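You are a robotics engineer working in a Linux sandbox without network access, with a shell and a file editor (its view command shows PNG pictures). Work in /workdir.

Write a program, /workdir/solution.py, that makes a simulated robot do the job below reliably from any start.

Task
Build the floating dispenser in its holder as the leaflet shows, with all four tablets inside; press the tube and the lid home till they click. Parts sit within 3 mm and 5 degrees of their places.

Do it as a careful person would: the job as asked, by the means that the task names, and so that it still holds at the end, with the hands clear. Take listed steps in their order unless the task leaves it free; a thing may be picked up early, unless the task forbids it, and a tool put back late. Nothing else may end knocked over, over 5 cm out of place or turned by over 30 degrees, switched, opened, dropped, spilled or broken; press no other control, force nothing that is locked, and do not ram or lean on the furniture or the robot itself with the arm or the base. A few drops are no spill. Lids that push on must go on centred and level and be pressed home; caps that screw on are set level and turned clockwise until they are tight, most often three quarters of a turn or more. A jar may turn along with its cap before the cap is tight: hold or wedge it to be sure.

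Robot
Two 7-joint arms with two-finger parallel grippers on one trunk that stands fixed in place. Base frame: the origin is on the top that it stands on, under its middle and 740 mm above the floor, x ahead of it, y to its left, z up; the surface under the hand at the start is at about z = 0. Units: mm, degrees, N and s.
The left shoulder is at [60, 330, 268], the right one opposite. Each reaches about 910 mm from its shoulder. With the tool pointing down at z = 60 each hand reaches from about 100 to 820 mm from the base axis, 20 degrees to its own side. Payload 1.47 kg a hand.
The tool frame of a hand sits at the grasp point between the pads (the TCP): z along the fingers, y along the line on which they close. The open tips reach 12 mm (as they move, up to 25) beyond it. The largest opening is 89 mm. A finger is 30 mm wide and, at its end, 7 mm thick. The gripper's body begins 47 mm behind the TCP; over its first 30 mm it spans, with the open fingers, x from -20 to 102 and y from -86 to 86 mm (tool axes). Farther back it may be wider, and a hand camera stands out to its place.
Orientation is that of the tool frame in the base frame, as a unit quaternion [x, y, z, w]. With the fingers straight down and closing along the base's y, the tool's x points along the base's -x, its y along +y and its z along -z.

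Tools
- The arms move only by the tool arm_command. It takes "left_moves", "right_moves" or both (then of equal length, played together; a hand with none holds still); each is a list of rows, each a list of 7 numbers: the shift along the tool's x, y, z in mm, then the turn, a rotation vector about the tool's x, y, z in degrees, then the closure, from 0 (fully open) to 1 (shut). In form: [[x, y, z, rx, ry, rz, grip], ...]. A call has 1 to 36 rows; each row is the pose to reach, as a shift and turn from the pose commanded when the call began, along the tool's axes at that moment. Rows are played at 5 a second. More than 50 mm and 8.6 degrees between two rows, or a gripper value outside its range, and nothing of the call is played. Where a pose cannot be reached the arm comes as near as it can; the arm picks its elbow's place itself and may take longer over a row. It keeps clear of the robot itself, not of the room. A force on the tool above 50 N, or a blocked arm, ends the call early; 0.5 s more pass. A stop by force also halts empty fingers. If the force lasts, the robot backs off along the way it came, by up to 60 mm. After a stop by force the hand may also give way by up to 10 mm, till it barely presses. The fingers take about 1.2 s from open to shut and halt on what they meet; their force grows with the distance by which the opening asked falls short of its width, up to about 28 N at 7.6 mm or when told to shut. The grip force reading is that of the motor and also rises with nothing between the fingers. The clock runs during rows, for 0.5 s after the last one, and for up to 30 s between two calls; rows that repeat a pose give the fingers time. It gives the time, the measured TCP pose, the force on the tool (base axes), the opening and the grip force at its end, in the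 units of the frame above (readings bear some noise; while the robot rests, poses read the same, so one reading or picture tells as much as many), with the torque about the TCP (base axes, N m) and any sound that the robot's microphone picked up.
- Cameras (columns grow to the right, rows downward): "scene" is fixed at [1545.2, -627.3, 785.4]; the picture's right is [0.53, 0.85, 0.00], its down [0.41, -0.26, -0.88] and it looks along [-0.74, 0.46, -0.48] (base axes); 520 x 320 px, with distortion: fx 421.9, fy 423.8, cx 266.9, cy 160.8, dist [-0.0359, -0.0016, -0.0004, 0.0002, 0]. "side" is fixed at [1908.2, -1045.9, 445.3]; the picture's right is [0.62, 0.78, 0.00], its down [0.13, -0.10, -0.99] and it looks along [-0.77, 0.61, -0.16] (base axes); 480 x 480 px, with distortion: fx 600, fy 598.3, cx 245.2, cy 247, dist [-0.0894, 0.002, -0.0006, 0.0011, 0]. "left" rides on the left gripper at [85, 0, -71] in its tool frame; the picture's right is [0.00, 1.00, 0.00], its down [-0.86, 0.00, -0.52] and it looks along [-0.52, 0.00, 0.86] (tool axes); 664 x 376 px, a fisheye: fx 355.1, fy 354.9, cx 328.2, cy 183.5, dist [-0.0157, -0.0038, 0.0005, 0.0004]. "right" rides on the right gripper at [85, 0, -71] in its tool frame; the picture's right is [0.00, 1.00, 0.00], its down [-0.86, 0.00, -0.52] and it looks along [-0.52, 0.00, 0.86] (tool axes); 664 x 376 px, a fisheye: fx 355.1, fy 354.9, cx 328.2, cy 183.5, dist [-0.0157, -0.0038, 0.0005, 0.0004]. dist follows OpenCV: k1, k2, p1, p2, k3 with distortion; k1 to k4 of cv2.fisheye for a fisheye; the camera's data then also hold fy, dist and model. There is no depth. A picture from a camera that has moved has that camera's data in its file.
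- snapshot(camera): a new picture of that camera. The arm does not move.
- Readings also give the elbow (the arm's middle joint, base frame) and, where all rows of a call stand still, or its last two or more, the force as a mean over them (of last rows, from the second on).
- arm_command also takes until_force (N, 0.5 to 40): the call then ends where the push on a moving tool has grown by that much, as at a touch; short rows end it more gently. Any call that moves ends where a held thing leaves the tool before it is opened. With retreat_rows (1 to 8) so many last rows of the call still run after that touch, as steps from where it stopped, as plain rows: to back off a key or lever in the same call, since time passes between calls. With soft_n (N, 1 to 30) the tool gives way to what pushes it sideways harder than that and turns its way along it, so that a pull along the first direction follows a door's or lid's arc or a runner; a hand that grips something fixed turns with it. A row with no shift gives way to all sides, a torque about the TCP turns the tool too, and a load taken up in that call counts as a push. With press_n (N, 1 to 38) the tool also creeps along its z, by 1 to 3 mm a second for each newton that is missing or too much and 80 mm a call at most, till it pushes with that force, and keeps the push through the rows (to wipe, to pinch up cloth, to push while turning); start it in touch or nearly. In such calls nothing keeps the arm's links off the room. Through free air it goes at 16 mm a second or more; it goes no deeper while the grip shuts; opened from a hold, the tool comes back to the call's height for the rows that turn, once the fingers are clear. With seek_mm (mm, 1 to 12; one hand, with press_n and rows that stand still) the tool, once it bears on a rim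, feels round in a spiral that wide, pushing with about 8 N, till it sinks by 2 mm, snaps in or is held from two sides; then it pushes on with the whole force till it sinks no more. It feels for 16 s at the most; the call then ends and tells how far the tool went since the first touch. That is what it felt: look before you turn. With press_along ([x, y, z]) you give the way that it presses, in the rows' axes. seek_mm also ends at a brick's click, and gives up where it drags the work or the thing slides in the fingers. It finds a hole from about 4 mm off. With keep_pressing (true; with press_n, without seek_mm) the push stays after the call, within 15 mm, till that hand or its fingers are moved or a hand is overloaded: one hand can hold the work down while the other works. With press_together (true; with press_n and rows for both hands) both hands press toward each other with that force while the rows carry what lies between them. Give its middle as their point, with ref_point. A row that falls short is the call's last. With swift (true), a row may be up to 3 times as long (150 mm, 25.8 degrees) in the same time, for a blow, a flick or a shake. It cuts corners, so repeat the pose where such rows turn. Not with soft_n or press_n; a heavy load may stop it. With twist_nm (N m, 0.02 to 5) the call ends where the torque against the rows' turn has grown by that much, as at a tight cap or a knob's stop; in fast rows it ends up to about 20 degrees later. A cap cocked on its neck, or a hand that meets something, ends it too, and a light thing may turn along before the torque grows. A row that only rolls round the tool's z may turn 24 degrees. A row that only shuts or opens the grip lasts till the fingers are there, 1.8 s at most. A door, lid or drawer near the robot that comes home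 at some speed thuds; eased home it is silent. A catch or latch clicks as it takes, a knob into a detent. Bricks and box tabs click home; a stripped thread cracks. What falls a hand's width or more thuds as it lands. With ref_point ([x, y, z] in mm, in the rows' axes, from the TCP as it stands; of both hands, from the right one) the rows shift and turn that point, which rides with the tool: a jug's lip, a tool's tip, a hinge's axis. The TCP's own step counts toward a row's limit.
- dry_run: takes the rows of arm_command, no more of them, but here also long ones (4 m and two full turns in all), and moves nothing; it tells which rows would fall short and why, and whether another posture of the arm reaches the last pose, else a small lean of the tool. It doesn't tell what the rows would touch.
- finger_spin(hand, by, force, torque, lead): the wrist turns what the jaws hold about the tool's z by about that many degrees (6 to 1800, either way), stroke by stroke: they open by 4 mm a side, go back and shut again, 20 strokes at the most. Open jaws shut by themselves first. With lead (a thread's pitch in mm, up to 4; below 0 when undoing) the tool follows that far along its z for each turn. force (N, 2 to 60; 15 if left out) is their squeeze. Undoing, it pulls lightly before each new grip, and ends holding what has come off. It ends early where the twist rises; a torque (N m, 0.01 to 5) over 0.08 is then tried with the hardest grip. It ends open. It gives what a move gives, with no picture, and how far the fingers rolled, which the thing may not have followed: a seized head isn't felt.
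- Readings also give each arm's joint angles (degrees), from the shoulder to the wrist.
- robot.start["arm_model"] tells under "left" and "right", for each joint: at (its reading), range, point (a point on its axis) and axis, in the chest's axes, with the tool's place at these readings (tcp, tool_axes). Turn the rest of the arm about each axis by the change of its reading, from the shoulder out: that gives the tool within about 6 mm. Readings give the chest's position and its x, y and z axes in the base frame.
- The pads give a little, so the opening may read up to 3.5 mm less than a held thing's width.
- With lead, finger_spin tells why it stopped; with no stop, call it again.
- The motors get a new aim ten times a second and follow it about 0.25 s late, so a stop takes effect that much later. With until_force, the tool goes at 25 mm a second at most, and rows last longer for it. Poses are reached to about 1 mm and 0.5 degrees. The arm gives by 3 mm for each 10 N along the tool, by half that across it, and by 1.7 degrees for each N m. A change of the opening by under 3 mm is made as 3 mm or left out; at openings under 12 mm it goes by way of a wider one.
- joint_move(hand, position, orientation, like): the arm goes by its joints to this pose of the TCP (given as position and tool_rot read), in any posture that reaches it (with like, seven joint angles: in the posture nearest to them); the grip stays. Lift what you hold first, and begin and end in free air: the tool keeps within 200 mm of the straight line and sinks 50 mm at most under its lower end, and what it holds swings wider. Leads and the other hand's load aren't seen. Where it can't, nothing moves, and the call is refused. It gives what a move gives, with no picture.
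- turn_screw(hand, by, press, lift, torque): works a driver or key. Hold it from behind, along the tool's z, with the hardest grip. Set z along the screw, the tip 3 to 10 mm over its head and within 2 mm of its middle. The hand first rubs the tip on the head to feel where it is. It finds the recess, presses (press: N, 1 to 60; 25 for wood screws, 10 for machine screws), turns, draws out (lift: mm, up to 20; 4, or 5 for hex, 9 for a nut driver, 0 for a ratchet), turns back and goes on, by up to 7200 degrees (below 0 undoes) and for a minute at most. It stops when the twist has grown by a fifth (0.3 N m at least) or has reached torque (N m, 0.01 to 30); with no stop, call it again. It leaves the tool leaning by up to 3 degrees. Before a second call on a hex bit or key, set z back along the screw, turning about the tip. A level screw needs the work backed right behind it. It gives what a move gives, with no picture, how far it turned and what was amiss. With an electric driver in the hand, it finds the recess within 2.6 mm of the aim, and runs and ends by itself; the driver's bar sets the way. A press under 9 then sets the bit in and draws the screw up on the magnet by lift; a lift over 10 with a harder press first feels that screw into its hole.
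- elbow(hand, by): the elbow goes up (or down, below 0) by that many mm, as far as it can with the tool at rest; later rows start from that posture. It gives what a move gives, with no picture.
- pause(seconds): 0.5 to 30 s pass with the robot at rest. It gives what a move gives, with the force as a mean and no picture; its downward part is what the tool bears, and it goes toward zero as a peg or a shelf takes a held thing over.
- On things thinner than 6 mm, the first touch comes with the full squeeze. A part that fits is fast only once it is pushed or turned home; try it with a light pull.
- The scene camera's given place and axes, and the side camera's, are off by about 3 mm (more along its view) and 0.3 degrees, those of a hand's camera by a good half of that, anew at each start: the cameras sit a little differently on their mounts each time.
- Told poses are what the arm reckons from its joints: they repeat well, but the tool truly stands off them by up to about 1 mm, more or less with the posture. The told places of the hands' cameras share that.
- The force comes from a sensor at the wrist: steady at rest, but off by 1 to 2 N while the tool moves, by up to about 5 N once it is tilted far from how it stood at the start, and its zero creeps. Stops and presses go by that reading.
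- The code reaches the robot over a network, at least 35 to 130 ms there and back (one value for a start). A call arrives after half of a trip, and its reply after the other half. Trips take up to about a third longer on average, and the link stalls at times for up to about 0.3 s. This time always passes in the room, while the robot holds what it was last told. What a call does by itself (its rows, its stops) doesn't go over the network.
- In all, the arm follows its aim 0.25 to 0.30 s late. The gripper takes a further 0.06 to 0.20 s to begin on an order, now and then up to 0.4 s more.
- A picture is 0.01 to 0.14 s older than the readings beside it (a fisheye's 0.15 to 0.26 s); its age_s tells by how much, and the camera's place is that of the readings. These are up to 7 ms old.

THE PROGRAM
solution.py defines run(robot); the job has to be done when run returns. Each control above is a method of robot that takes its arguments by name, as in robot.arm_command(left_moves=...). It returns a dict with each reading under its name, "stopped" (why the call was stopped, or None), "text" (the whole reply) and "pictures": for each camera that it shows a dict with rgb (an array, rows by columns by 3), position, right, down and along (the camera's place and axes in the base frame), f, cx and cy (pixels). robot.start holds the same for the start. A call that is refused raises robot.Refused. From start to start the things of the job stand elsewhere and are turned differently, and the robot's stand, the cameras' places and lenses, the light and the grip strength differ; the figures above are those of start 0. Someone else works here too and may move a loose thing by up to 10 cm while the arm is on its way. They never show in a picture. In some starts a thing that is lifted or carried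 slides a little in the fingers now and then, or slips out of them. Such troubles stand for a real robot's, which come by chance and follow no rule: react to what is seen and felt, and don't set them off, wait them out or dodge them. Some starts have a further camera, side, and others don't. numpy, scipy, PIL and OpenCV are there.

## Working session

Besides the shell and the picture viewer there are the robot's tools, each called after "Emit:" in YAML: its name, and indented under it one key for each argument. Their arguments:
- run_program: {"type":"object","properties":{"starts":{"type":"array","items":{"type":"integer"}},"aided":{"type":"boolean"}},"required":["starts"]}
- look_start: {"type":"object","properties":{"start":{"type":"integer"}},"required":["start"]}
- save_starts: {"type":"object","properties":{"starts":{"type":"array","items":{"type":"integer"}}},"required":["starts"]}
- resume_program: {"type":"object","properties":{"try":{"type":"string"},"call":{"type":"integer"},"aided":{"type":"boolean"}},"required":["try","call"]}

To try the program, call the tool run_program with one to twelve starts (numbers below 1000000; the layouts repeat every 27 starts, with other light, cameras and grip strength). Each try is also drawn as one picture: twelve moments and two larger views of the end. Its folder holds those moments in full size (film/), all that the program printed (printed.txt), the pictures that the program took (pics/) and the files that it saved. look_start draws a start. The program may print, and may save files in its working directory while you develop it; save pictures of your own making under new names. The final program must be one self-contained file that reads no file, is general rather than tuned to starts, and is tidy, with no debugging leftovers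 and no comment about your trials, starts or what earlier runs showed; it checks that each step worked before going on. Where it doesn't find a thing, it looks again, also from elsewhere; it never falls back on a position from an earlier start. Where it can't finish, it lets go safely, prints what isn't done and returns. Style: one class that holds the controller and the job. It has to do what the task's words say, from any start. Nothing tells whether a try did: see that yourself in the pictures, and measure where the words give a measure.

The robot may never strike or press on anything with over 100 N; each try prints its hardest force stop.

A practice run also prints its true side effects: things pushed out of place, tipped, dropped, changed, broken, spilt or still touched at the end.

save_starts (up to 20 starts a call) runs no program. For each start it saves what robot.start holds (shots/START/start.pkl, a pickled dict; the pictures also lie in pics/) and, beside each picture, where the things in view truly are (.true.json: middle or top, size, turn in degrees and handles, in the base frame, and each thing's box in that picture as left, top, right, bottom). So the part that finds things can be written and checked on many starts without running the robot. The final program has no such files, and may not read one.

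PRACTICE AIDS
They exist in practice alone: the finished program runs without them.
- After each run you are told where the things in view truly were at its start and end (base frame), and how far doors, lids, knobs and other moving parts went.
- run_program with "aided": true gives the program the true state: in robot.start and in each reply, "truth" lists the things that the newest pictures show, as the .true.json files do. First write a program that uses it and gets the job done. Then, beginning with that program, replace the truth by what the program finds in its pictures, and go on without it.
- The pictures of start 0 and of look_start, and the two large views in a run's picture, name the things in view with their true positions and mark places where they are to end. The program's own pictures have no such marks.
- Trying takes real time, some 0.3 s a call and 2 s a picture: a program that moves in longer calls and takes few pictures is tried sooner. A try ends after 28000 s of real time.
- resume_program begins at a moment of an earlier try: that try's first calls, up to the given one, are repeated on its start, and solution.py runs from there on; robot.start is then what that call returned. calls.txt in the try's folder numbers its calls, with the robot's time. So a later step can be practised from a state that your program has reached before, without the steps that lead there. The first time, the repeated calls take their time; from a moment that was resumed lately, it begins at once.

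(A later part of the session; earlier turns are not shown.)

Emit:
run_program:
  starts: [183,184,185,186,187,188,189,190,191,192,193,194]

```text
start 183: the program ran to its end; ended at 424 s after 284 calls; force stops 0; side effects: none; picture: runs/062_start183/film.png
truly, at the start (base frame, mm): flow sleeve middle [255.0, 309.0, 29.0], turned 168.0 degrees; ballast weight middle [464.0, 62.0, 7.0], turned -160.0 degrees; biofilm tablet middle [447.0, -52.0, 8.0], turned 35.0 degrees; biofilm tablet middle [159.0, -43.0, 8.0], turned 28.0 degrees; biofilm tablet middle [472.0, -236.0, 8.0], turned -105.0 degrees; biofilm tablet middle [309.0, -138.0, 8.0], turned -59.0 degrees; float middle [470.0, 305.0, 19.0], turned 138.0 degrees; tablet tube middle [175.0, -218.0, 27.0], turned -141.0 degrees; dispenser lid middle [395.0, -173.0, 9.0], turned -176.0 degrees; leaflet middle [669.0, -172.0, 133.0], turned -85.0 degrees
truly, at the end (base frame, mm): flow sleeve middle [330.0, -51.0, 41.0], turned 139.0 degrees; ballast weight middle [330.0, -51.0, 23.0], turned -155.0 degrees; biofilm tablet middle [330.0, -50.0, 58.0], turned 50.0 degrees; biofilm tablet middle [329.0, -51.0, 90.0], turned 21.0 degrees; biofilm tablet middle [329.0, -50.0, 74.0], turned -65.0 degrees; biofilm tablet middle [331.0, -50.0, 42.0], turned -37.0 degrees; float middle [331.0, -51.0, 123.0], turned 80.0 degrees; tablet tube middle [330.0, -51.0, 93.0], turned 162.0 degrees; dispenser lid middle [330.0, -51.0, 151.0], turned -171.0 degrees
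 353.5 s  setback: the float slipped out of the fingers
Done: the dispenser is built.

start 184: the program ran to its end; ended at 448 s after 311 calls; force stops 0; side effects: none; picture: runs/062_start184/film.png
truly, at the start (base frame, mm): flow sleeve middle [504.0, -298.0, 29.0], turned 120.0 degrees; ballast weight middle [272.0, -200.0, 7.0], turned 133.0 degrees; biofilm tablet middle [334.0, -71.0, 8.0], turned -115.0 degrees; biofilm tablet middle [482.0, -57.0, 8.0], turned -74.0 degrees; biofilm tablet middle [548.0, -157.0, 8.0], turned 165.0 degrees; biofilm tablet middle [642.0, -244.0, 8.0], turned -32.0 degrees; float middle [191.0, 208.0, 19.0], turned 11.0 degrees; tablet tube middle [192.0, -78.0, 27.0], turned 59.0 degrees; dispenser lid middle [462.0, -440.0, 9.0], turned 1.0 degrees; leaflet middle [682.0, 12.0, 133.0], turned -55.0 degrees
truly, at the end (base frame, mm): flow sleeve middle [410.0, -155.0, 41.0], turned 135.0 degrees; ballast weight middle [410.0, -154.0, 23.0], turned 141.0 degrees; biofilm tablet middle [410.0, -155.0, 42.0], turned -115.0 degrees; biofilm tablet middle [411.0, -154.0, 58.0], turned -76.0 degrees; biofilm tablet middle [411.0, -155.0, 74.0], turned 159.0 degrees; biofilm tablet middle [409.0, -156.0, 90.0], turned -44.0 degrees; float middle [410.0, -155.0, 123.0], turned -40.0 degrees; tablet tube middle [410.0, -155.0, 93.0], turned 70.0 degrees; dispenser lid middle [410.0, -155.0, 151.0], turned 28.0 degrees
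 336.2 s  setback: the fingers closed to 0.0 mm, which is no tablet
 338.7 s  setback: the tablet is not where or as it was seen
Done: the dispenser is built.

start 185: the program ran to its end; ended at 446 s after 299 calls; force stops 0; side effects: none; picture: runs/062_start185/film.png
truly, at the start (base frame, mm): flow sleeve middle [165.0, 233.0, 29.0], turned 49.0 degrees; ballast weight middle [371.0, 218.0, 7.0], turned -26.0 degrees; biofilm tablet middle [232.0, 16.0, 8.0], turned -107.0 degrees; biofilm tablet middle [300.0, -269.0, 8.0], turned 22.0 degrees; biofilm tablet middle [244.0, 150.0, 8.0], turned -152.0 degrees; biofilm tablet middle [366.0, -199.0, 8.0], turned 47.0 degrees; float middle [437.0, 383.0, 19.0], turned -152.0 degrees; tablet tube middle [259.0, 359.0, 27.0], turned -70.0 degrees; dispenser lid middle [464.0, -211.0, 9.0], turned 30.0 degrees; leaflet middle [688.0, -66.0, 133.0], turned -86.0 degrees
truly, at the end (base frame, mm): flow sleeve middle [330.0, 50.0, 41.0], turned 161.0 degrees; ballast weight middle [329.0, 50.0, 23.0], turned -28.0 degrees; biofilm tablet middle [328.0, 50.0, 42.0], turned -90.0 degrees; biofilm tablet middle [329.0, 51.0, 74.0], turned 45.0 degrees; biofilm tablet middle [330.0, 49.0, 90.0], turned -178.0 degrees; biofilm tablet middle [329.0, 51.0, 58.0], turned 58.0 degrees; float middle [329.0, 50.0, 123.0], turned 148.0 degrees; tablet tube middle [330.0, 50.0, 93.0], turned -155.0 degrees; dispenser lid middle [330.0, 50.0, 151.0], turned 30.0 degrees
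  68.3 s  setback: the sleeve is not where or as it was seen
Done: the dispenser is built.

start 186: the program ran to its end; ended at 437 s after 297 calls; force stops 0; side effects: none; picture: runs/062_start186/film.png
truly, at the start (base frame, mm): flow sleeve middle [146.0, 19.0, 29.0], turned 10.0 degrees; ballast weight middle [248.0, 233.0, 7.0], turned 151.0 degrees; biofilm tablet middle [353.0, 60.0, 8.0], turned -127.0 degrees; biofilm tablet middle [510.0, -237.0, 8.0], turned 97.0 degrees; biofilm tablet middle [443.0, -44.0, 8.0], turned -164.0 degrees; biofilm tablet middle [399.0, -337.0, 8.0], turned 62.0 degrees; float middle [403.0, 262.0, 19.0], turned 72.0 degrees; tablet tube middle [447.0, 83.0, 27.0], turned -84.0 degrees; dispenser lid middle [167.0, -152.0, 9.0], turned 38.0 degrees; leaflet middle [678.0, -130.0, 133.0], turned -97.0 degrees
truly, at the end (base frame, mm): flow sleeve middle [330.0, -99.0, 41.0], turned -24.0 degrees; ballast weight middle [331.0, -99.0, 23.0], turned 104.0 degrees; biofilm tablet middle [330.0, -99.0, 58.0], turned -138.0 degrees; biofilm tablet middle [329.0, -99.0, 74.0], turned 125.0 degrees; biofilm tablet middle [330.0, -98.0, 42.0], turned -157.0 degrees; biofilm tablet middle [330.0, -100.0, 90.0], turned 94.0 degrees; float middle [330.0, -100.0, 123.0], turned 22.0 degrees; tablet tube middle [330.0, -99.0, 93.0], turned -114.0 degrees; dispenser lid middle [330.0, -99.0, 151.0], turned -37.0 degrees
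Done: the dispenser is built.

start 187: the program ran to its end; ended at 512 s after 316 calls; force stops 0; side effects: none; picture: runs/062_start187/film.png
truly, at the start (base frame, mm): flow sleeve middle [247.0, 3.0, 29.0], turned 146.0 degrees; ballast weight middle [260.0, 114.0, 7.0], turned -7.0 degrees; biofilm tablet middle [362.0, 4.0, 8.0], turned 10.0 degrees; biofilm tablet middle [163.0, -205.0, 8.0], turned -24.0 degrees; biofilm tablet middle [480.0, -107.0, 8.0], turned -88.0 degrees; biofilm tablet middle [349.0, -348.0, 8.0], turned 29.0 degrees; float middle [455.0, 164.0, 19.0], turned -78.0 degrees; tablet tube middle [443.0, -195.0, 27.0], turned 30.0 degrees; dispenser lid middle [223.0, -373.0, 9.0], turned -133.0 degrees; leaflet middle [686.0, -238.0, 133.0], turned -85.0 degrees
truly, at the end (base frame, mm): flow sleeve middle [331.0, -150.0, 41.0], turned 120.0 degrees; ballast weight middle [331.0, -150.0, 23.0], turned -31.0 degrees; biofilm tablet middle [330.0, -150.0, 42.0], turned -15.0 degrees; biofilm tablet middle [331.0, -150.0, 90.0], turned -27.0 degrees; biofilm tablet middle [330.0, -149.0, 58.0], turned -83.0 degrees; biofilm tablet middle [331.0, -150.0, 74.0], turned 78.0 degrees; float middle [331.0, -150.0, 123.0], turned -74.0 degrees; tablet tube middle [331.0, -150.0, 93.0], turned 120.0 degrees; dispenser lid middle [331.0, -150.0, 151.0], turned -82.0 degrees
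 188.6 s  setback: the fingers closed to 0.0 mm, which is no tablet
 193.4 s  setback: the tablet is not where or as it was seen
 402.2 s  setback: the float slipped out of the fingers
Done: the dispenser is built.

start 188: the program ran to its end; ended at 449 s after 294 calls; force stops 0; side effects: none; picture: runs/062_start188/film.png
truly, at the start (base frame, mm): flow sleeve middle [265.0, -71.0, 29.0], turned -95.0 degrees; ballast weight middle [233.0, 142.0, 7.0], turned -70.0 degrees; biofilm tablet middle [68.0, 128.0, 8.0], turned -41.0 degrees; biofilm tablet middle [324.0, 160.0, 8.0], turned 47.0 degrees; biofilm tablet middle [433.0, 149.0, 8.0], turned -26.0 degrees; biofilm tablet middle [193.0, -213.0, 8.0], turned 104.0 degrees; float middle [531.0, 291.0, 19.0], turned 131.0 degrees; tablet tube middle [146.0, -50.0, 27.0], turned -46.0 degrees; dispenser lid middle [420.0, 34.0, 9.0], turned -138.0 degrees; leaflet middle [601.0, -83.0, 133.0], turned -85.0 degrees
truly, at the end (base frame, mm): flow sleeve middle [280.0, 50.0, 41.0], turned -84.0 degrees; biofilm tablet middle [280.0, 48.0, 58.0], turned 47.0 degrees; biofilm tablet middle [281.0, 50.0, 42.0], turned -22.0 degrees; biofilm tablet middle [280.0, 51.0, 90.0], turned 137.0 degrees; float middle [281.0, 50.0, 123.0], turned 86.0 degrees; tablet tube middle [280.0, 50.0, 93.0], turned -20.0 degrees; dispenser lid middle [280.0, 50.0, 151.0], turned -153.0 degrees
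Done: the dispenser is built.

start 189: the program ran to its end; ended at 425 s after 277 calls; force stops 0; side effects: none; picture: runs/062_start189/film.png
truly, at the start (base frame, mm): flow sleeve middle [680.0, -201.0, 29.0], turned -107.0 degrees; ballast weight middle [333.0, -98.0, 7.0], turned -118.0 degrees; biofilm tablet middle [618.0, 93.0, 8.0], turned 31.0 degrees; biofilm tablet middle [737.0, -1.0, 8.0], turned -122.0 degrees; biofilm tablet middle [437.0, -14.0, 8.0], turned 80.0 degrees; biofilm tablet middle [673.0, 22.0, 8.0], turned -109.0 degrees; float middle [327.0, 191.0, 19.0], turned 103.0 degrees; tablet tube middle [497.0, -150.0, 27.0], turned -79.0 degrees; dispenser lid middle [686.0, -118.0, 9.0], turned -25.0 degrees; leaflet middle [797.0, 259.0, 133.0], turned -3.0 degrees
truly, at the end (base frame, mm): flow sleeve middle [601.0, -20.0, 41.0], turned -86.0 degrees; ballast weight middle [601.0, -19.0, 23.0], turned -129.0 degrees; biofilm tablet middle [602.0, -21.0, 90.0], turned 25.0 degrees; biofilm tablet middle [600.0, -21.0, 58.0], turned -125.0 degrees; biofilm tablet middle [602.0, -21.0, 42.0], turned 75.0 degrees; biofilm tablet middle [600.0, -21.0, 74.0], turned -134.0 degrees; float middle [601.0, -21.0, 123.0], turned 73.0 degrees; tablet tube middle [601.0, -20.0, 93.0], turned -89.0 degrees; dispenser lid middle [601.0, -20.0, 151.0], turned -15.0 degrees
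Done: the dispenser is built.

start 190: the program ran to its end; ended at 497 s after 321 calls; force stops 0; side effects: none; picture: runs/062_start190/film.png
truly, at the start (base frame, mm): flow sleeve middle [218.0, 137.0, 29.0], turned 70.0 degrees; ballast weight middle [161.0, -51.0, 7.0], turned -75.0 degrees; biofilm tablet middle [395.0, 154.0, 8.0], turned 99.0 degrees; biofilm tablet middle [257.0, -176.0, 8.0], turned 176.0 degrees; biofilm tablet middle [200.0, -272.0, 8.0], turned -127.0 degrees; biofilm tablet middle [400.0, 57.0, 8.0], turned -59.0 degrees; float middle [521.0, 242.0, 19.0], turned 170.0 degrees; tablet tube middle [435.0, -187.0, 27.0], turned -89.0 degrees; dispenser lid middle [230.0, 19.0, 9.0], turned -20.0 degrees; leaflet middle [654.0, -173.0, 133.0], turned -91.0 degrees
truly, at the end (base frame, mm): flow sleeve middle [331.0, -50.0, 41.0], turned 50.0 degrees; biofilm tablet middle [332.0, -50.0, 42.0], turned 80.0 degrees; biofilm tablet middle [329.0, -50.0, 90.0], turned -166.0 degrees; biofilm tablet middle [331.0, -49.0, 74.0], turned -13.0 degrees; biofilm tablet middle [332.0, -49.0, 58.0], turned -79.0 degrees; float middle [331.0, -49.0, 123.0], turned 125.0 degrees; tablet tube middle [331.0, -50.0, 93.0], turned -166.0 degrees; dispenser lid middle [331.0, -50.0, 151.0], turned -10.0 degrees
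 257.4 s  setback: the tablet slipped out of the fingers
 302.7 s  setback: the tablet slipped out of the fingers
Done: the dispenser is built.

start 191: the program ran to its end; ended at 460 s after 304 calls; force stops 0; side effects: none; picture: runs/062_start191/film.png
truly, at the start (base frame, mm): flow sleeve middle [281.0, 92.0, 29.0], turned 24.0 degrees; ballast weight middle [387.0, 57.0, 7.0], turned -48.0 degrees; biofilm tablet middle [195.0, 202.0, 8.0], turned 41.0 degrees; biofilm tablet middle [226.0, -207.0, 8.0], turned -84.0 degrees; biofilm tablet middle [187.0, -103.0, 8.0], turned -178.0 degrees; biofilm tablet middle [454.0, 52.0, 8.0], turned -21.0 degrees; float middle [456.0, 321.0, 19.0], turned -153.0 degrees; tablet tube middle [367.0, -111.0, 27.0], turned 53.0 degrees; dispenser lid middle [124.0, -17.0, 9.0], turned -87.0 degrees; leaflet middle [622.0, -65.0, 133.0], turned -94.0 degrees
truly, at the end (base frame, mm): flow sleeve middle [280.0, -49.0, 41.0], turned 14.0 degrees; ballast weight middle [279.0, -49.0, 23.0], turned -33.0 degrees; biofilm tablet middle [280.0, -48.0, 90.0], turned 1.0 degrees; biofilm tablet middle [279.0, -49.0, 74.0], turned -79.0 degrees; biofilm tablet middle [280.0, -50.0, 58.0], turned -161.0 degrees; biofilm tablet middle [280.0, -50.0, 42.0], turned -44.0 degrees; float middle [280.0, -50.0, 123.0], turned 155.0 degrees; tablet tube middle [280.0, -49.0, 93.0], turned 66.0 degrees; dispenser lid middle [280.0, -49.0, 151.0], turned -102.0 degrees
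Done: the dispenser is built.

start 192: the program ran to its end; ended at 409 s after 274 calls; force stops 0; side effects: none; picture: runs/062_start192/film.png
truly, at the start (base frame, mm): flow sleeve middle [472.0, 223.0, 29.0], turned 35.0 degrees; ballast weight middle [285.0, 162.0, 7.0], turned 87.0 degrees; biofilm tablet middle [364.0, -236.0, 8.0], turned 130.0 degrees; biofilm tablet middle [415.0, -86.0, 8.0], turned 86.0 degrees; biofilm tablet middle [220.0, 83.0, 8.0], turned 19.0 degrees; biofilm tablet middle [482.0, 57.0, 8.0], turned 33.0 degrees; float middle [324.0, 354.0, 19.0], turned -8.0 degrees; tablet tube middle [123.0, 121.0, 27.0], turned -93.0 degrees; dispenser lid middle [125.0, -90.0, 9.0], turned -142.0 degrees; leaflet middle [645.0, -134.0, 133.0], turned -90.0 degrees
truly, at the end (base frame, mm): flow sleeve middle [330.0, 51.0, 41.0], turned 37.0 degrees; ballast weight middle [330.0, 50.0, 23.0], turned 77.0 degrees; biofilm tablet middle [330.0, 52.0, 74.0], turned 161.0 degrees; biofilm tablet middle [330.0, 51.0, 58.0], turned 106.0 degrees; biofilm tablet middle [331.0, 51.0, 90.0], turned -2.0 degrees; biofilm tablet middle [330.0, 51.0, 42.0], turned 43.0 degrees; float middle [329.0, 51.0, 123.0], turned -64.0 degrees; tablet tube middle [330.0, 51.0, 93.0], turned -20.0 degrees; dispenser lid middle [330.0, 51.0, 151.0], turned -108.0 degrees
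 114.6 s  setback: the tube can't be taken where it is
Done: the dispenser is built.

start 193: the program ran to its end; ended at 1577 s after 964 calls; force stops 0; side effects: none; picture: runs/062_start193/film.png
truly, at the start (base frame, mm): flow sleeve middle [168.0, 232.0, 29.0], turned 113.0 degrees; ballast weight middle [214.0, 305.0, 7.0], turned 165.0 degrees; biofilm tablet middle [422.0, 45.0, 8.0], turned 175.0 degrees; biofilm tablet middle [358.0, -103.0, 8.0], turned -154.0 degrees; biofilm tablet middle [166.0, 76.0, 8.0], turned -173.0 degrees; biofilm tablet middle [182.0, -82.0, 8.0], turned 146.0 degrees; float middle [499.0, 363.0, 19.0], turned 169.0 degrees; tablet tube middle [328.0, 270.0, 27.0], turned 166.0 degrees; dispenser lid middle [303.0, 164.0, 9.0], turned 63.0 degrees; leaflet middle [636.0, 25.0, 133.0], turned -94.0 degrees
truly, at the end (base frame, mm): flow sleeve middle [280.0, 49.0, 41.0], turned 89.0 degrees; ballast weight middle [280.0, 50.0, 23.0], turned 169.0 degrees; biofilm tablet middle [279.0, 50.0, 58.0], turned 166.0 degrees; biofilm tablet middle [281.0, 50.0, 42.0], turned -149.0 degrees; biofilm tablet middle [280.0, 49.0, 90.0], turned 161.0 degrees; biofilm tablet middle [280.0, 50.0, 74.0], turned 168.0 degrees; float middle [279.0, 49.0, 123.0], turned 109.0 degrees; tablet tube middle [280.0, 49.0, 93.0], turned 75.0 degrees; dispenser lid middle [280.0, 49.0, 151.0], turned 27.0 degrees
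  83.6 s  setback: the fingers closed to 0.0 mm, which is no sleeve
 201.9 s  setback: no sleeve is on the table
 219.1 s  setback: the sleeve is not seen in its place
 336.9 s  setback: no sleeve is on the table
 352.1 s  setback: the sleeve is not seen in its place
 492.7 s  setback: no sleeve is on the table
 507.8 s  setback: the sleeve is not seen in its place
 645.5 s  setback: no sleeve is on the table
 667.8 s  setback: the sleeve is not seen in its place
 810.4 s  setback: no sleeve is on the table
 824.8 s  setback: the sleeve is not seen in its place
 972.9 s  setback: no sleeve is on the table
 986.0 s  setback: the sleeve is not seen in its place
1037.3 s  setback: the arm fell short
1382.0 s  setback: the tablet slipped out of the fingers
1392.2 s  setback: the tablet is not seen in its place
Done: the dispenser is built.

start 194: the program ran to its end; ended at 375 s after 255 calls; force stops 0; side effects: none; picture: runs/062_start194/film.png
truly, at the start (base frame, mm): flow sleeve middle [600.0, -149.0, 29.0], turned 51.0 degrees; ballast weight middle [446.0, 150.0, 7.0], turned -81.0 degrees; biofilm tablet middle [366.0, 99.0, 8.0], turned -66.0 degrees; biofilm tablet middle [277.0, -45.0, 8.0], turned -143.0 degrees; biofilm tablet middle [425.0, -24.0, 8.0], turned -21.0 degrees; biofilm tablet middle [452.0, 65.0, 8.0], turned -99.0 degrees; float middle [664.0, 155.0, 19.0], turned 148.0 degrees; tablet tube middle [780.0, -164.0, 27.0], turned 11.0 degrees; dispenser lid middle [447.0, -164.0, 9.0], turned -77.0 degrees; leaflet middle [415.0, -384.0, 133.0], turned -174.0 degrees
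truly, at the end (base frame, mm): flow sleeve middle [551.0, -30.0, 41.0], turned 66.0 degrees; ballast weight middle [552.0, -30.0, 23.0], turned -109.0 degrees; biofilm tablet middle [549.0, -31.0, 90.0], turned -85.0 degrees; biofilm tablet middle [549.0, -30.0, 74.0], turned -178.0 degrees; biofilm tablet middle [549.0, -31.0, 42.0], turned -42.0 degrees; biofilm tablet middle [551.0, -32.0, 58.0], turned -107.0 degrees; float middle [551.0, -31.0, 123.0], turned 128.0 degrees; tablet tube middle [551.0, -30.0, 93.0], turned 141.0 degrees; dispenser lid middle [551.0, -30.0, 151.0], turned -57.0 degrees; leaflet middle [415.0, -384.0, 133.0], turned -174.0 degrees
Done: the dispenser is built.
```

```bash
cd /workdir; grep -h -E "ARMGAP|ODD ERROR" runs/062_*/log.txt | head -30; echo ---; grep -n -v -E "^\s*$" runs/062_start193/log.txt | cut -c1-220 | head -120
```

```text
---
1:  13.9  . holder [275.  50.   0.] 9
2:  43.0  . calibrated left [279.87  49.86  -0.14] [-0.15 -0.78  1.4  -0.14  0.01  0.06] 3
3:  66.2  . calibrated right [279.74  49.58  -0.12] [-1.03  1.75  2.45  0.03  0.02  0.  ] 3
4:  71.0  . locate sleeve [168.06 231.76  29.  ] [ 4.72 -2.26  0.  ] 0.0 0.0 0.76 0.63 [] 0.0 10
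5:  73.7  . locate sleeve [164.09 229.15  29.  ] [ 0.27 -0.46  0.  ] 0.0 0.0 0.7 0.69 [] 1.0 11
6:  80.3  . grip sleeve 0.0 16.3 [ 0.26  0.17 -0.04] tilt 28.0
7:  83.6 s  setback: the fingers closed to 0.0 mm, which is no sleeve
8: 201.9 s  setback: no sleeve is on the table
9: 213.3  . inspect right sleeve [283.22  49.77  40.95] 0.24 sleeve 1 31 False
10: 215.4  . inspect right sleeve [280.25  49.42  40.27] 0.37 sleeve 1 32 False
11: 219.1  . inspect right sleeve [283.72  49.76  40.62] 0.25 sleeve 1 33 False
12: 219.1 s  setback: the sleeve is not seen in its place
13: 236.0  . fallen sleeve 4 37
14: 336.9 s  setback: no sleeve is on the table
15: 347.1  . inspect right sleeve [280.54  48.98  40.38] 0.36 sleeve 1 54 False
16: 349.0  . inspect right sleeve [279.43  50.01  42.49] 0.5 sleeve 1 55 False
17: 352.1  . inspect right sleeve [280.1   49.92  40.2 ] 0.35 sleeve 1 56 False
18: 352.1 s  setback: the sleeve is not seen in its place
19: 389.2  . fallen sleeve 5 61
20: 492.7 s  setback: no sleeve is on the table
21: 499.9  . inspect left sleeve [282.51  50.52  40.9 ] 0.27 sleeve 1 81 False
22: 502.5  . inspect left sleeve [283.12  43.39  40.56] 0.22 sleeve 1 82 False
23: 507.8  . inspect left sleeve [284.1   50.6   40.47] 0.28 sleeve 1 83 False
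24: 507.8 s  setback: the sleeve is not seen in its place
25: 534.0  . fallen sleeve 5 88
26: 645.5 s  setback: no sleeve is on the table
27: 660.7  . inspect right sleeve [279.82  49.07  40.07] 0.38 sleeve 1 107 False
28: 663.0  . inspect right sleeve [275.67  56.04  41.02] 0.27 sleeve 1 108 False
29: 667.8  . inspect right sleeve [279.31  49.59  42.55] 0.5 sleeve 1 109 False
30: 667.8 s  setback: the sleeve is not seen in its place
31: 707.9  . fallen sleeve 5 114
32: 810.4 s  setback: no sleeve is on the table
33: 817.0  . inspect left sleeve [282.65  50.2   40.66] 0.29 sleeve 1 133 False
34: 820.4  . inspect left sleeve [286.02  45.57  40.81] 0.21 sleeve 1 134 False
35: 824.8  . inspect left sleeve [275.42  43.52  40.51] 0.22 sleeve 1 135 False
36: 824.8 s  setback: the sleeve is not seen in its place
37: 879.9  . fallen sleeve 5 140
38: 972.9 s  setback: no sleeve is on the table
39: 982.2  . inspect right sleeve [280.1   49.36  42.45] 0.48 sleeve 1 158 False
40: 984.3  . inspect right sleeve [281.26  49.41  40.1 ] 0.38 sleeve 1 159 False
41: 986.0  . inspect right sleeve [281.04  50.03  40.3 ] 0.34 sleeve 1 160 False
42: 986.0 s  setback: the sleeve is not seen in its place
43:1016.6  . fallen sleeve 4 164
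44:1032.5  . locate sleeve [ 94.04 192.28  29.  ] [ 0.04 -0.62  0.  ] 0.0 0.0 0.86 0.64 [] 0.0 169
45:1037.3  . short left [ 81.1 169.1 140.5] [ 80.96 169.64 108.  ] [ 94.1 -18.6   7.2 153.9 -11.   84.8 -14.6] chest position: [0.1, -0.2, 268.0]
46:1037.3 s  setback: the arm fell short
47:1052.4  . locate sleeve [ 94.08 191.98  29.  ] [ 0.32 -0.17  0.  ] 0.0 0.0 0.67 0.71 [] 1.0 170
48:1068.5  . locate sleeve [ 93.68 192.    29.  ] [ 0.03 -0.21  0.  ] 0.0 0.0 0.75 0.72 [] 1.0 171
49:1074.7  . grip sleeve 52.0 26.9 [-0.12 -0.66 -0.04] tilt 28.0
50:1076.1  . held sleeve [ 7.3   0.48 22.73] [-1.04  0.48  1.44] 28.67 0.64 52.0 172
51:1080.1  . held sleeve [ 7.41  0.01 21.92] [ 0.12 -0.47 -0.81] 28.5 0.68 52.0 173
52:1084.9  . put sleeve True [-0.08 -0.09  0.1 ] 0.0
53:1100.0  . calibrated right [279.57  49.36  -0.17] [ 0.06  0.13 -0.05  0.04  0.01  0.01] 3
54:1105.7  . locate sleeve [450.32 174.34  29.  ] [-0.26  0.1   0.  ] 0.0 0.0 0.81 0.88 [0. 0.] 1.0 177
55:1111.5  . grip sleeve 51.6 27.1 [0.28 0.96 0.19] tilt 0.0
56:1112.7  . held sleeve [-0.74  0.16 30.21] [-0.93  0.16  0.71] 0.15 0.68 51.6 178
57:1114.8  . held sleeve [-0.94  0.07 30.27] [-0.19 -0.09  0.05] 0.11 0.71 51.6 179
58:1122.2  . down sleeve [ 0.31  0.14 -0.27] [ 0.7 -0.5  1.6] True
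59:1129.3  . inspect right sleeve [278.74  49.25  41.28] 0.99 sleeve 1 180 True
60:1129.3 s  the sleeve is in
61:1134.5  . locate tablet [213.15 305.72   6.5 ] [-1.45  1.68 -1.5 ] 0.0 0.0 0.95 0.96 [0.09 0.22] 0.0 181
62:1148.7  . locate tablet [214.2  305.24   6.5 ] [ 0.29 -0.04 -1.5 ] 0.0 0.0 0.73 0.96 [0.09 0.09] 0.0 182
63:1155.6  . grip ballast 33.2 27.4 [-0.08 -0.08  0.  ] tilt -28.0
64:1157.2  . held ballast [-9.91  0.09 24.93] [-1.11  0.09  1.19] -28.06 0.86 33.2 183
65:1162.8  . held ballast [-9.17  0.06 22.92] [ 0.74 -0.02 -2.01] -30.5 0.77 33.2 184
66:1167.4  . put ballast True [-0.09 -0.26  1.  ] 0.0
67:1172.6  . locate tablet [449.16 175.5    6.5 ] [ 2.33 -0.1  -1.5 ] 0.0 0.0 0.72 0.95 [0.24 0.  ] 1.0 185
68:1179.8  . grip ballast 33.2 27.1 [-0.36  0.2   0.28] tilt 0.0
69:1181.3  . held ballast [-1.25  0.23 23.46] [-1.03  0.23  0.76] 0.71 0.78 33.2 186
70:1183.5  . held ballast [-0.77 -0.02 23.23] [ 0.48 -0.25 -0.23] 1.08 0.85 33.2 187
71:1188.1  . down ballast [0.23 0.44 0.58] [-0.2 -0.7  0.9] True
72:1193.0  . inspect right sleeve [280.31  49.99  40.93] 0.99 ballast 2 188 True
73:1193.0 s  the ballast is in
74:1206.4  . locate tube [327.57 269.91  27.3 ] [-3.54  0.84  0.  ] 85.0 85.0 0.77 0.92 [] 3.66 189
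75:1209.1  . locate tube [328.39 269.56  27.3 ] [ 0.82 -0.34 -0.  ] 85.0 85.0 0.68 0.73 [] 3.66 190
76:1215.8  . grip tube 44.4 27.5 [-0.15 -0.63 -0.32] tilt 30.0
77:1217.1  . held tube [-25.61  -0.18  28.11] [ 2.1  -0.18 -0.62] -52.69 0.54 44.4 191
78:1224.3  . held tube [-26.07   0.05  24.19] [-0.45  0.24 -3.92] -55.53 0.76 44.0 192
79:1228.8  . put tube True [ 0.85 -0.22  5.32] 0.0
80:1238.4  . inspect left sleeve [280.05  49.79  41.02] 0.84 ballast 2 193 True
81:1242.7  . locate tube [376.32 248.48  62.5 ] [0.93 0.54 0.  ] 0.0 0.0 0.7 0.79 [0. 0.] 1.0 194
82:1249.5  . grip tube 44.0 27.0 [-0.32  1.02  0.51] tilt 0.0
83:1251.1  . held tube [-0.02 -0.22 37.86] [-0.17 -0.22  0.46] -0.14 0.78 44.0 195
84:1254.3  . held tube [-0.06 -0.02 37.31] [-0.04  0.2  -0.55] -0.08 0.8 44.0 196
85:1261.3  . down tube [ 0.06 -0.22  1.09] [ 0.7 -0.8  0.9] True
86:1262.8  . press 16 [281.6  48.4 130.8] [-1.5  1.7 15.5] False
87:1264.4  . heard : snap
88:1264.4  . press 22 [281.7  48.8 128.9] [-0.6  2.9 18.1] True
89:1266.0  . eased [280.5  49.9 129.2] [ 1.8 -1.4  0.8] True
90:1271.4  . inspect left tube [279.19  49.97  91.96] 0.5 tube 3 197 True
91:1271.4 s  the tube is in
92:1275.0  . locate tablet [ 357.92 -103.31    8.  ] [0.72 0.02 0.  ] 0.0 0.0 0.81 0.96 [0.49 0.45] 0.0 198
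93:1281.7  . grip tablet 35.6 27.9 [-0.82 -0.39 -0.56] tilt 0.0
94:1283.1  . held tablet [-0.01  0.03 22.81] [0.73 0.03 0.11] 0.31 0.77 35.6 199
95:1286.5  . held tablet [ 0.82 -0.2  26.85] [ 0.83 -0.23  4.03] 1.26 0.69 35.2 200
96:1293.2  . down tablet [0.18 0.13 0.24] [ 0.9 -1.1  1. ] True
97:1295.6  . heard : thud
98:1299.2  . inspect left tube [279.05  50.14  92.8 ] 0.58 tablet 4 201 True 5.8 [0.49] True
99:1299.2 s  the tablet is in
100:1301.4  . locate tablet [422.06  44.86   8.  ] [0.69 0.53 0.  ] 0.0 0.0 0.8 0.96 [0.49 0.48] 0.0 202
101:1308.1  . grip tablet 35.6 28.1 [-0.76  0.04  0.44] tilt 0.0
102:1309.4  . held tablet [-0.42 -0.14 24.05] [ 0.08 -0.14  0.34] 1.07 0.72 35.6 203
103:1312.5  . held tablet [-0.34 -0.21 23.66] [ 0.08 -0.07 -0.38] 1.08 0.69 35.6 204
104:1319.2  . down tablet [ 0.66  0.06 -0.06] [ 0.5 -0.6  1.3] True
105:1324.3  . inspect left tube [279.63  50.35  92.82] 0.58 tablet 5 205 True 0.55 [0.48] True
106:1324.3 s  the tablet is in
107:1329.2  . locate tablet [181.41 -81.8    8.  ] [ 0.84 -0.05  0.  ] 0.0 0.0 0.79 0.96 [0.47 0.47] 0.0 206
108:1335.9  . grip tablet 35.2 27.2 [-0.01  0.6   0.44] tilt 0.0
109:1337.4  . held tablet [-0.31 -0.26 24.2 ] [-0.4  -0.26  0.5 ] 0.86 0.7 35.2 207
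110:1341.7  . held tablet [-0.14 -0.26 26.36] [0.18 0.   2.16] 0.48 0.75 35.2 208
111:1348.5  . down tablet [-0.12 -0.71  0.14] [ 0.7 -0.5  0.8] True
112:1354.4  . inspect left tube [279.02  49.5   92.69] 0.58 tablet 6 209 True -2.2 [0.49] True
113:1354.4 s  the tablet is in
114:1366.7  . inspect right tube [279.81  49.69  92.62] 0.97 tablet 6 210 True -2.7 [0.49] True
115:1371.1  . locate tablet [165.83  75.27   8.  ] [0.75 0.1  0.  ] 0.0 0.0 0.72 0.96 [0.48 0.46] 0.0 211
116:1378.0  . grip tablet 35.6 27.4 [-0.23  0.53 -0.16] tilt 0.0
117:1379.3  . held tablet [-0.84 -0.04 23.04] [-0.47 -0.04 -0.06] 0.38 0.74 35.6 212
118:1382.0  . slip stopped in row 4 (right hand): the held thing left the tool; the commanded pose is now the measured one [279.1  51.2 217. ] 0.0
119:1382.0 s  setback: the tablet slipped out of the fingers
120:1385.7  . inspect right tube [279.72  49.73  92.46] 0.65 tablet 7 213 False -17.7 [0.5] True
```

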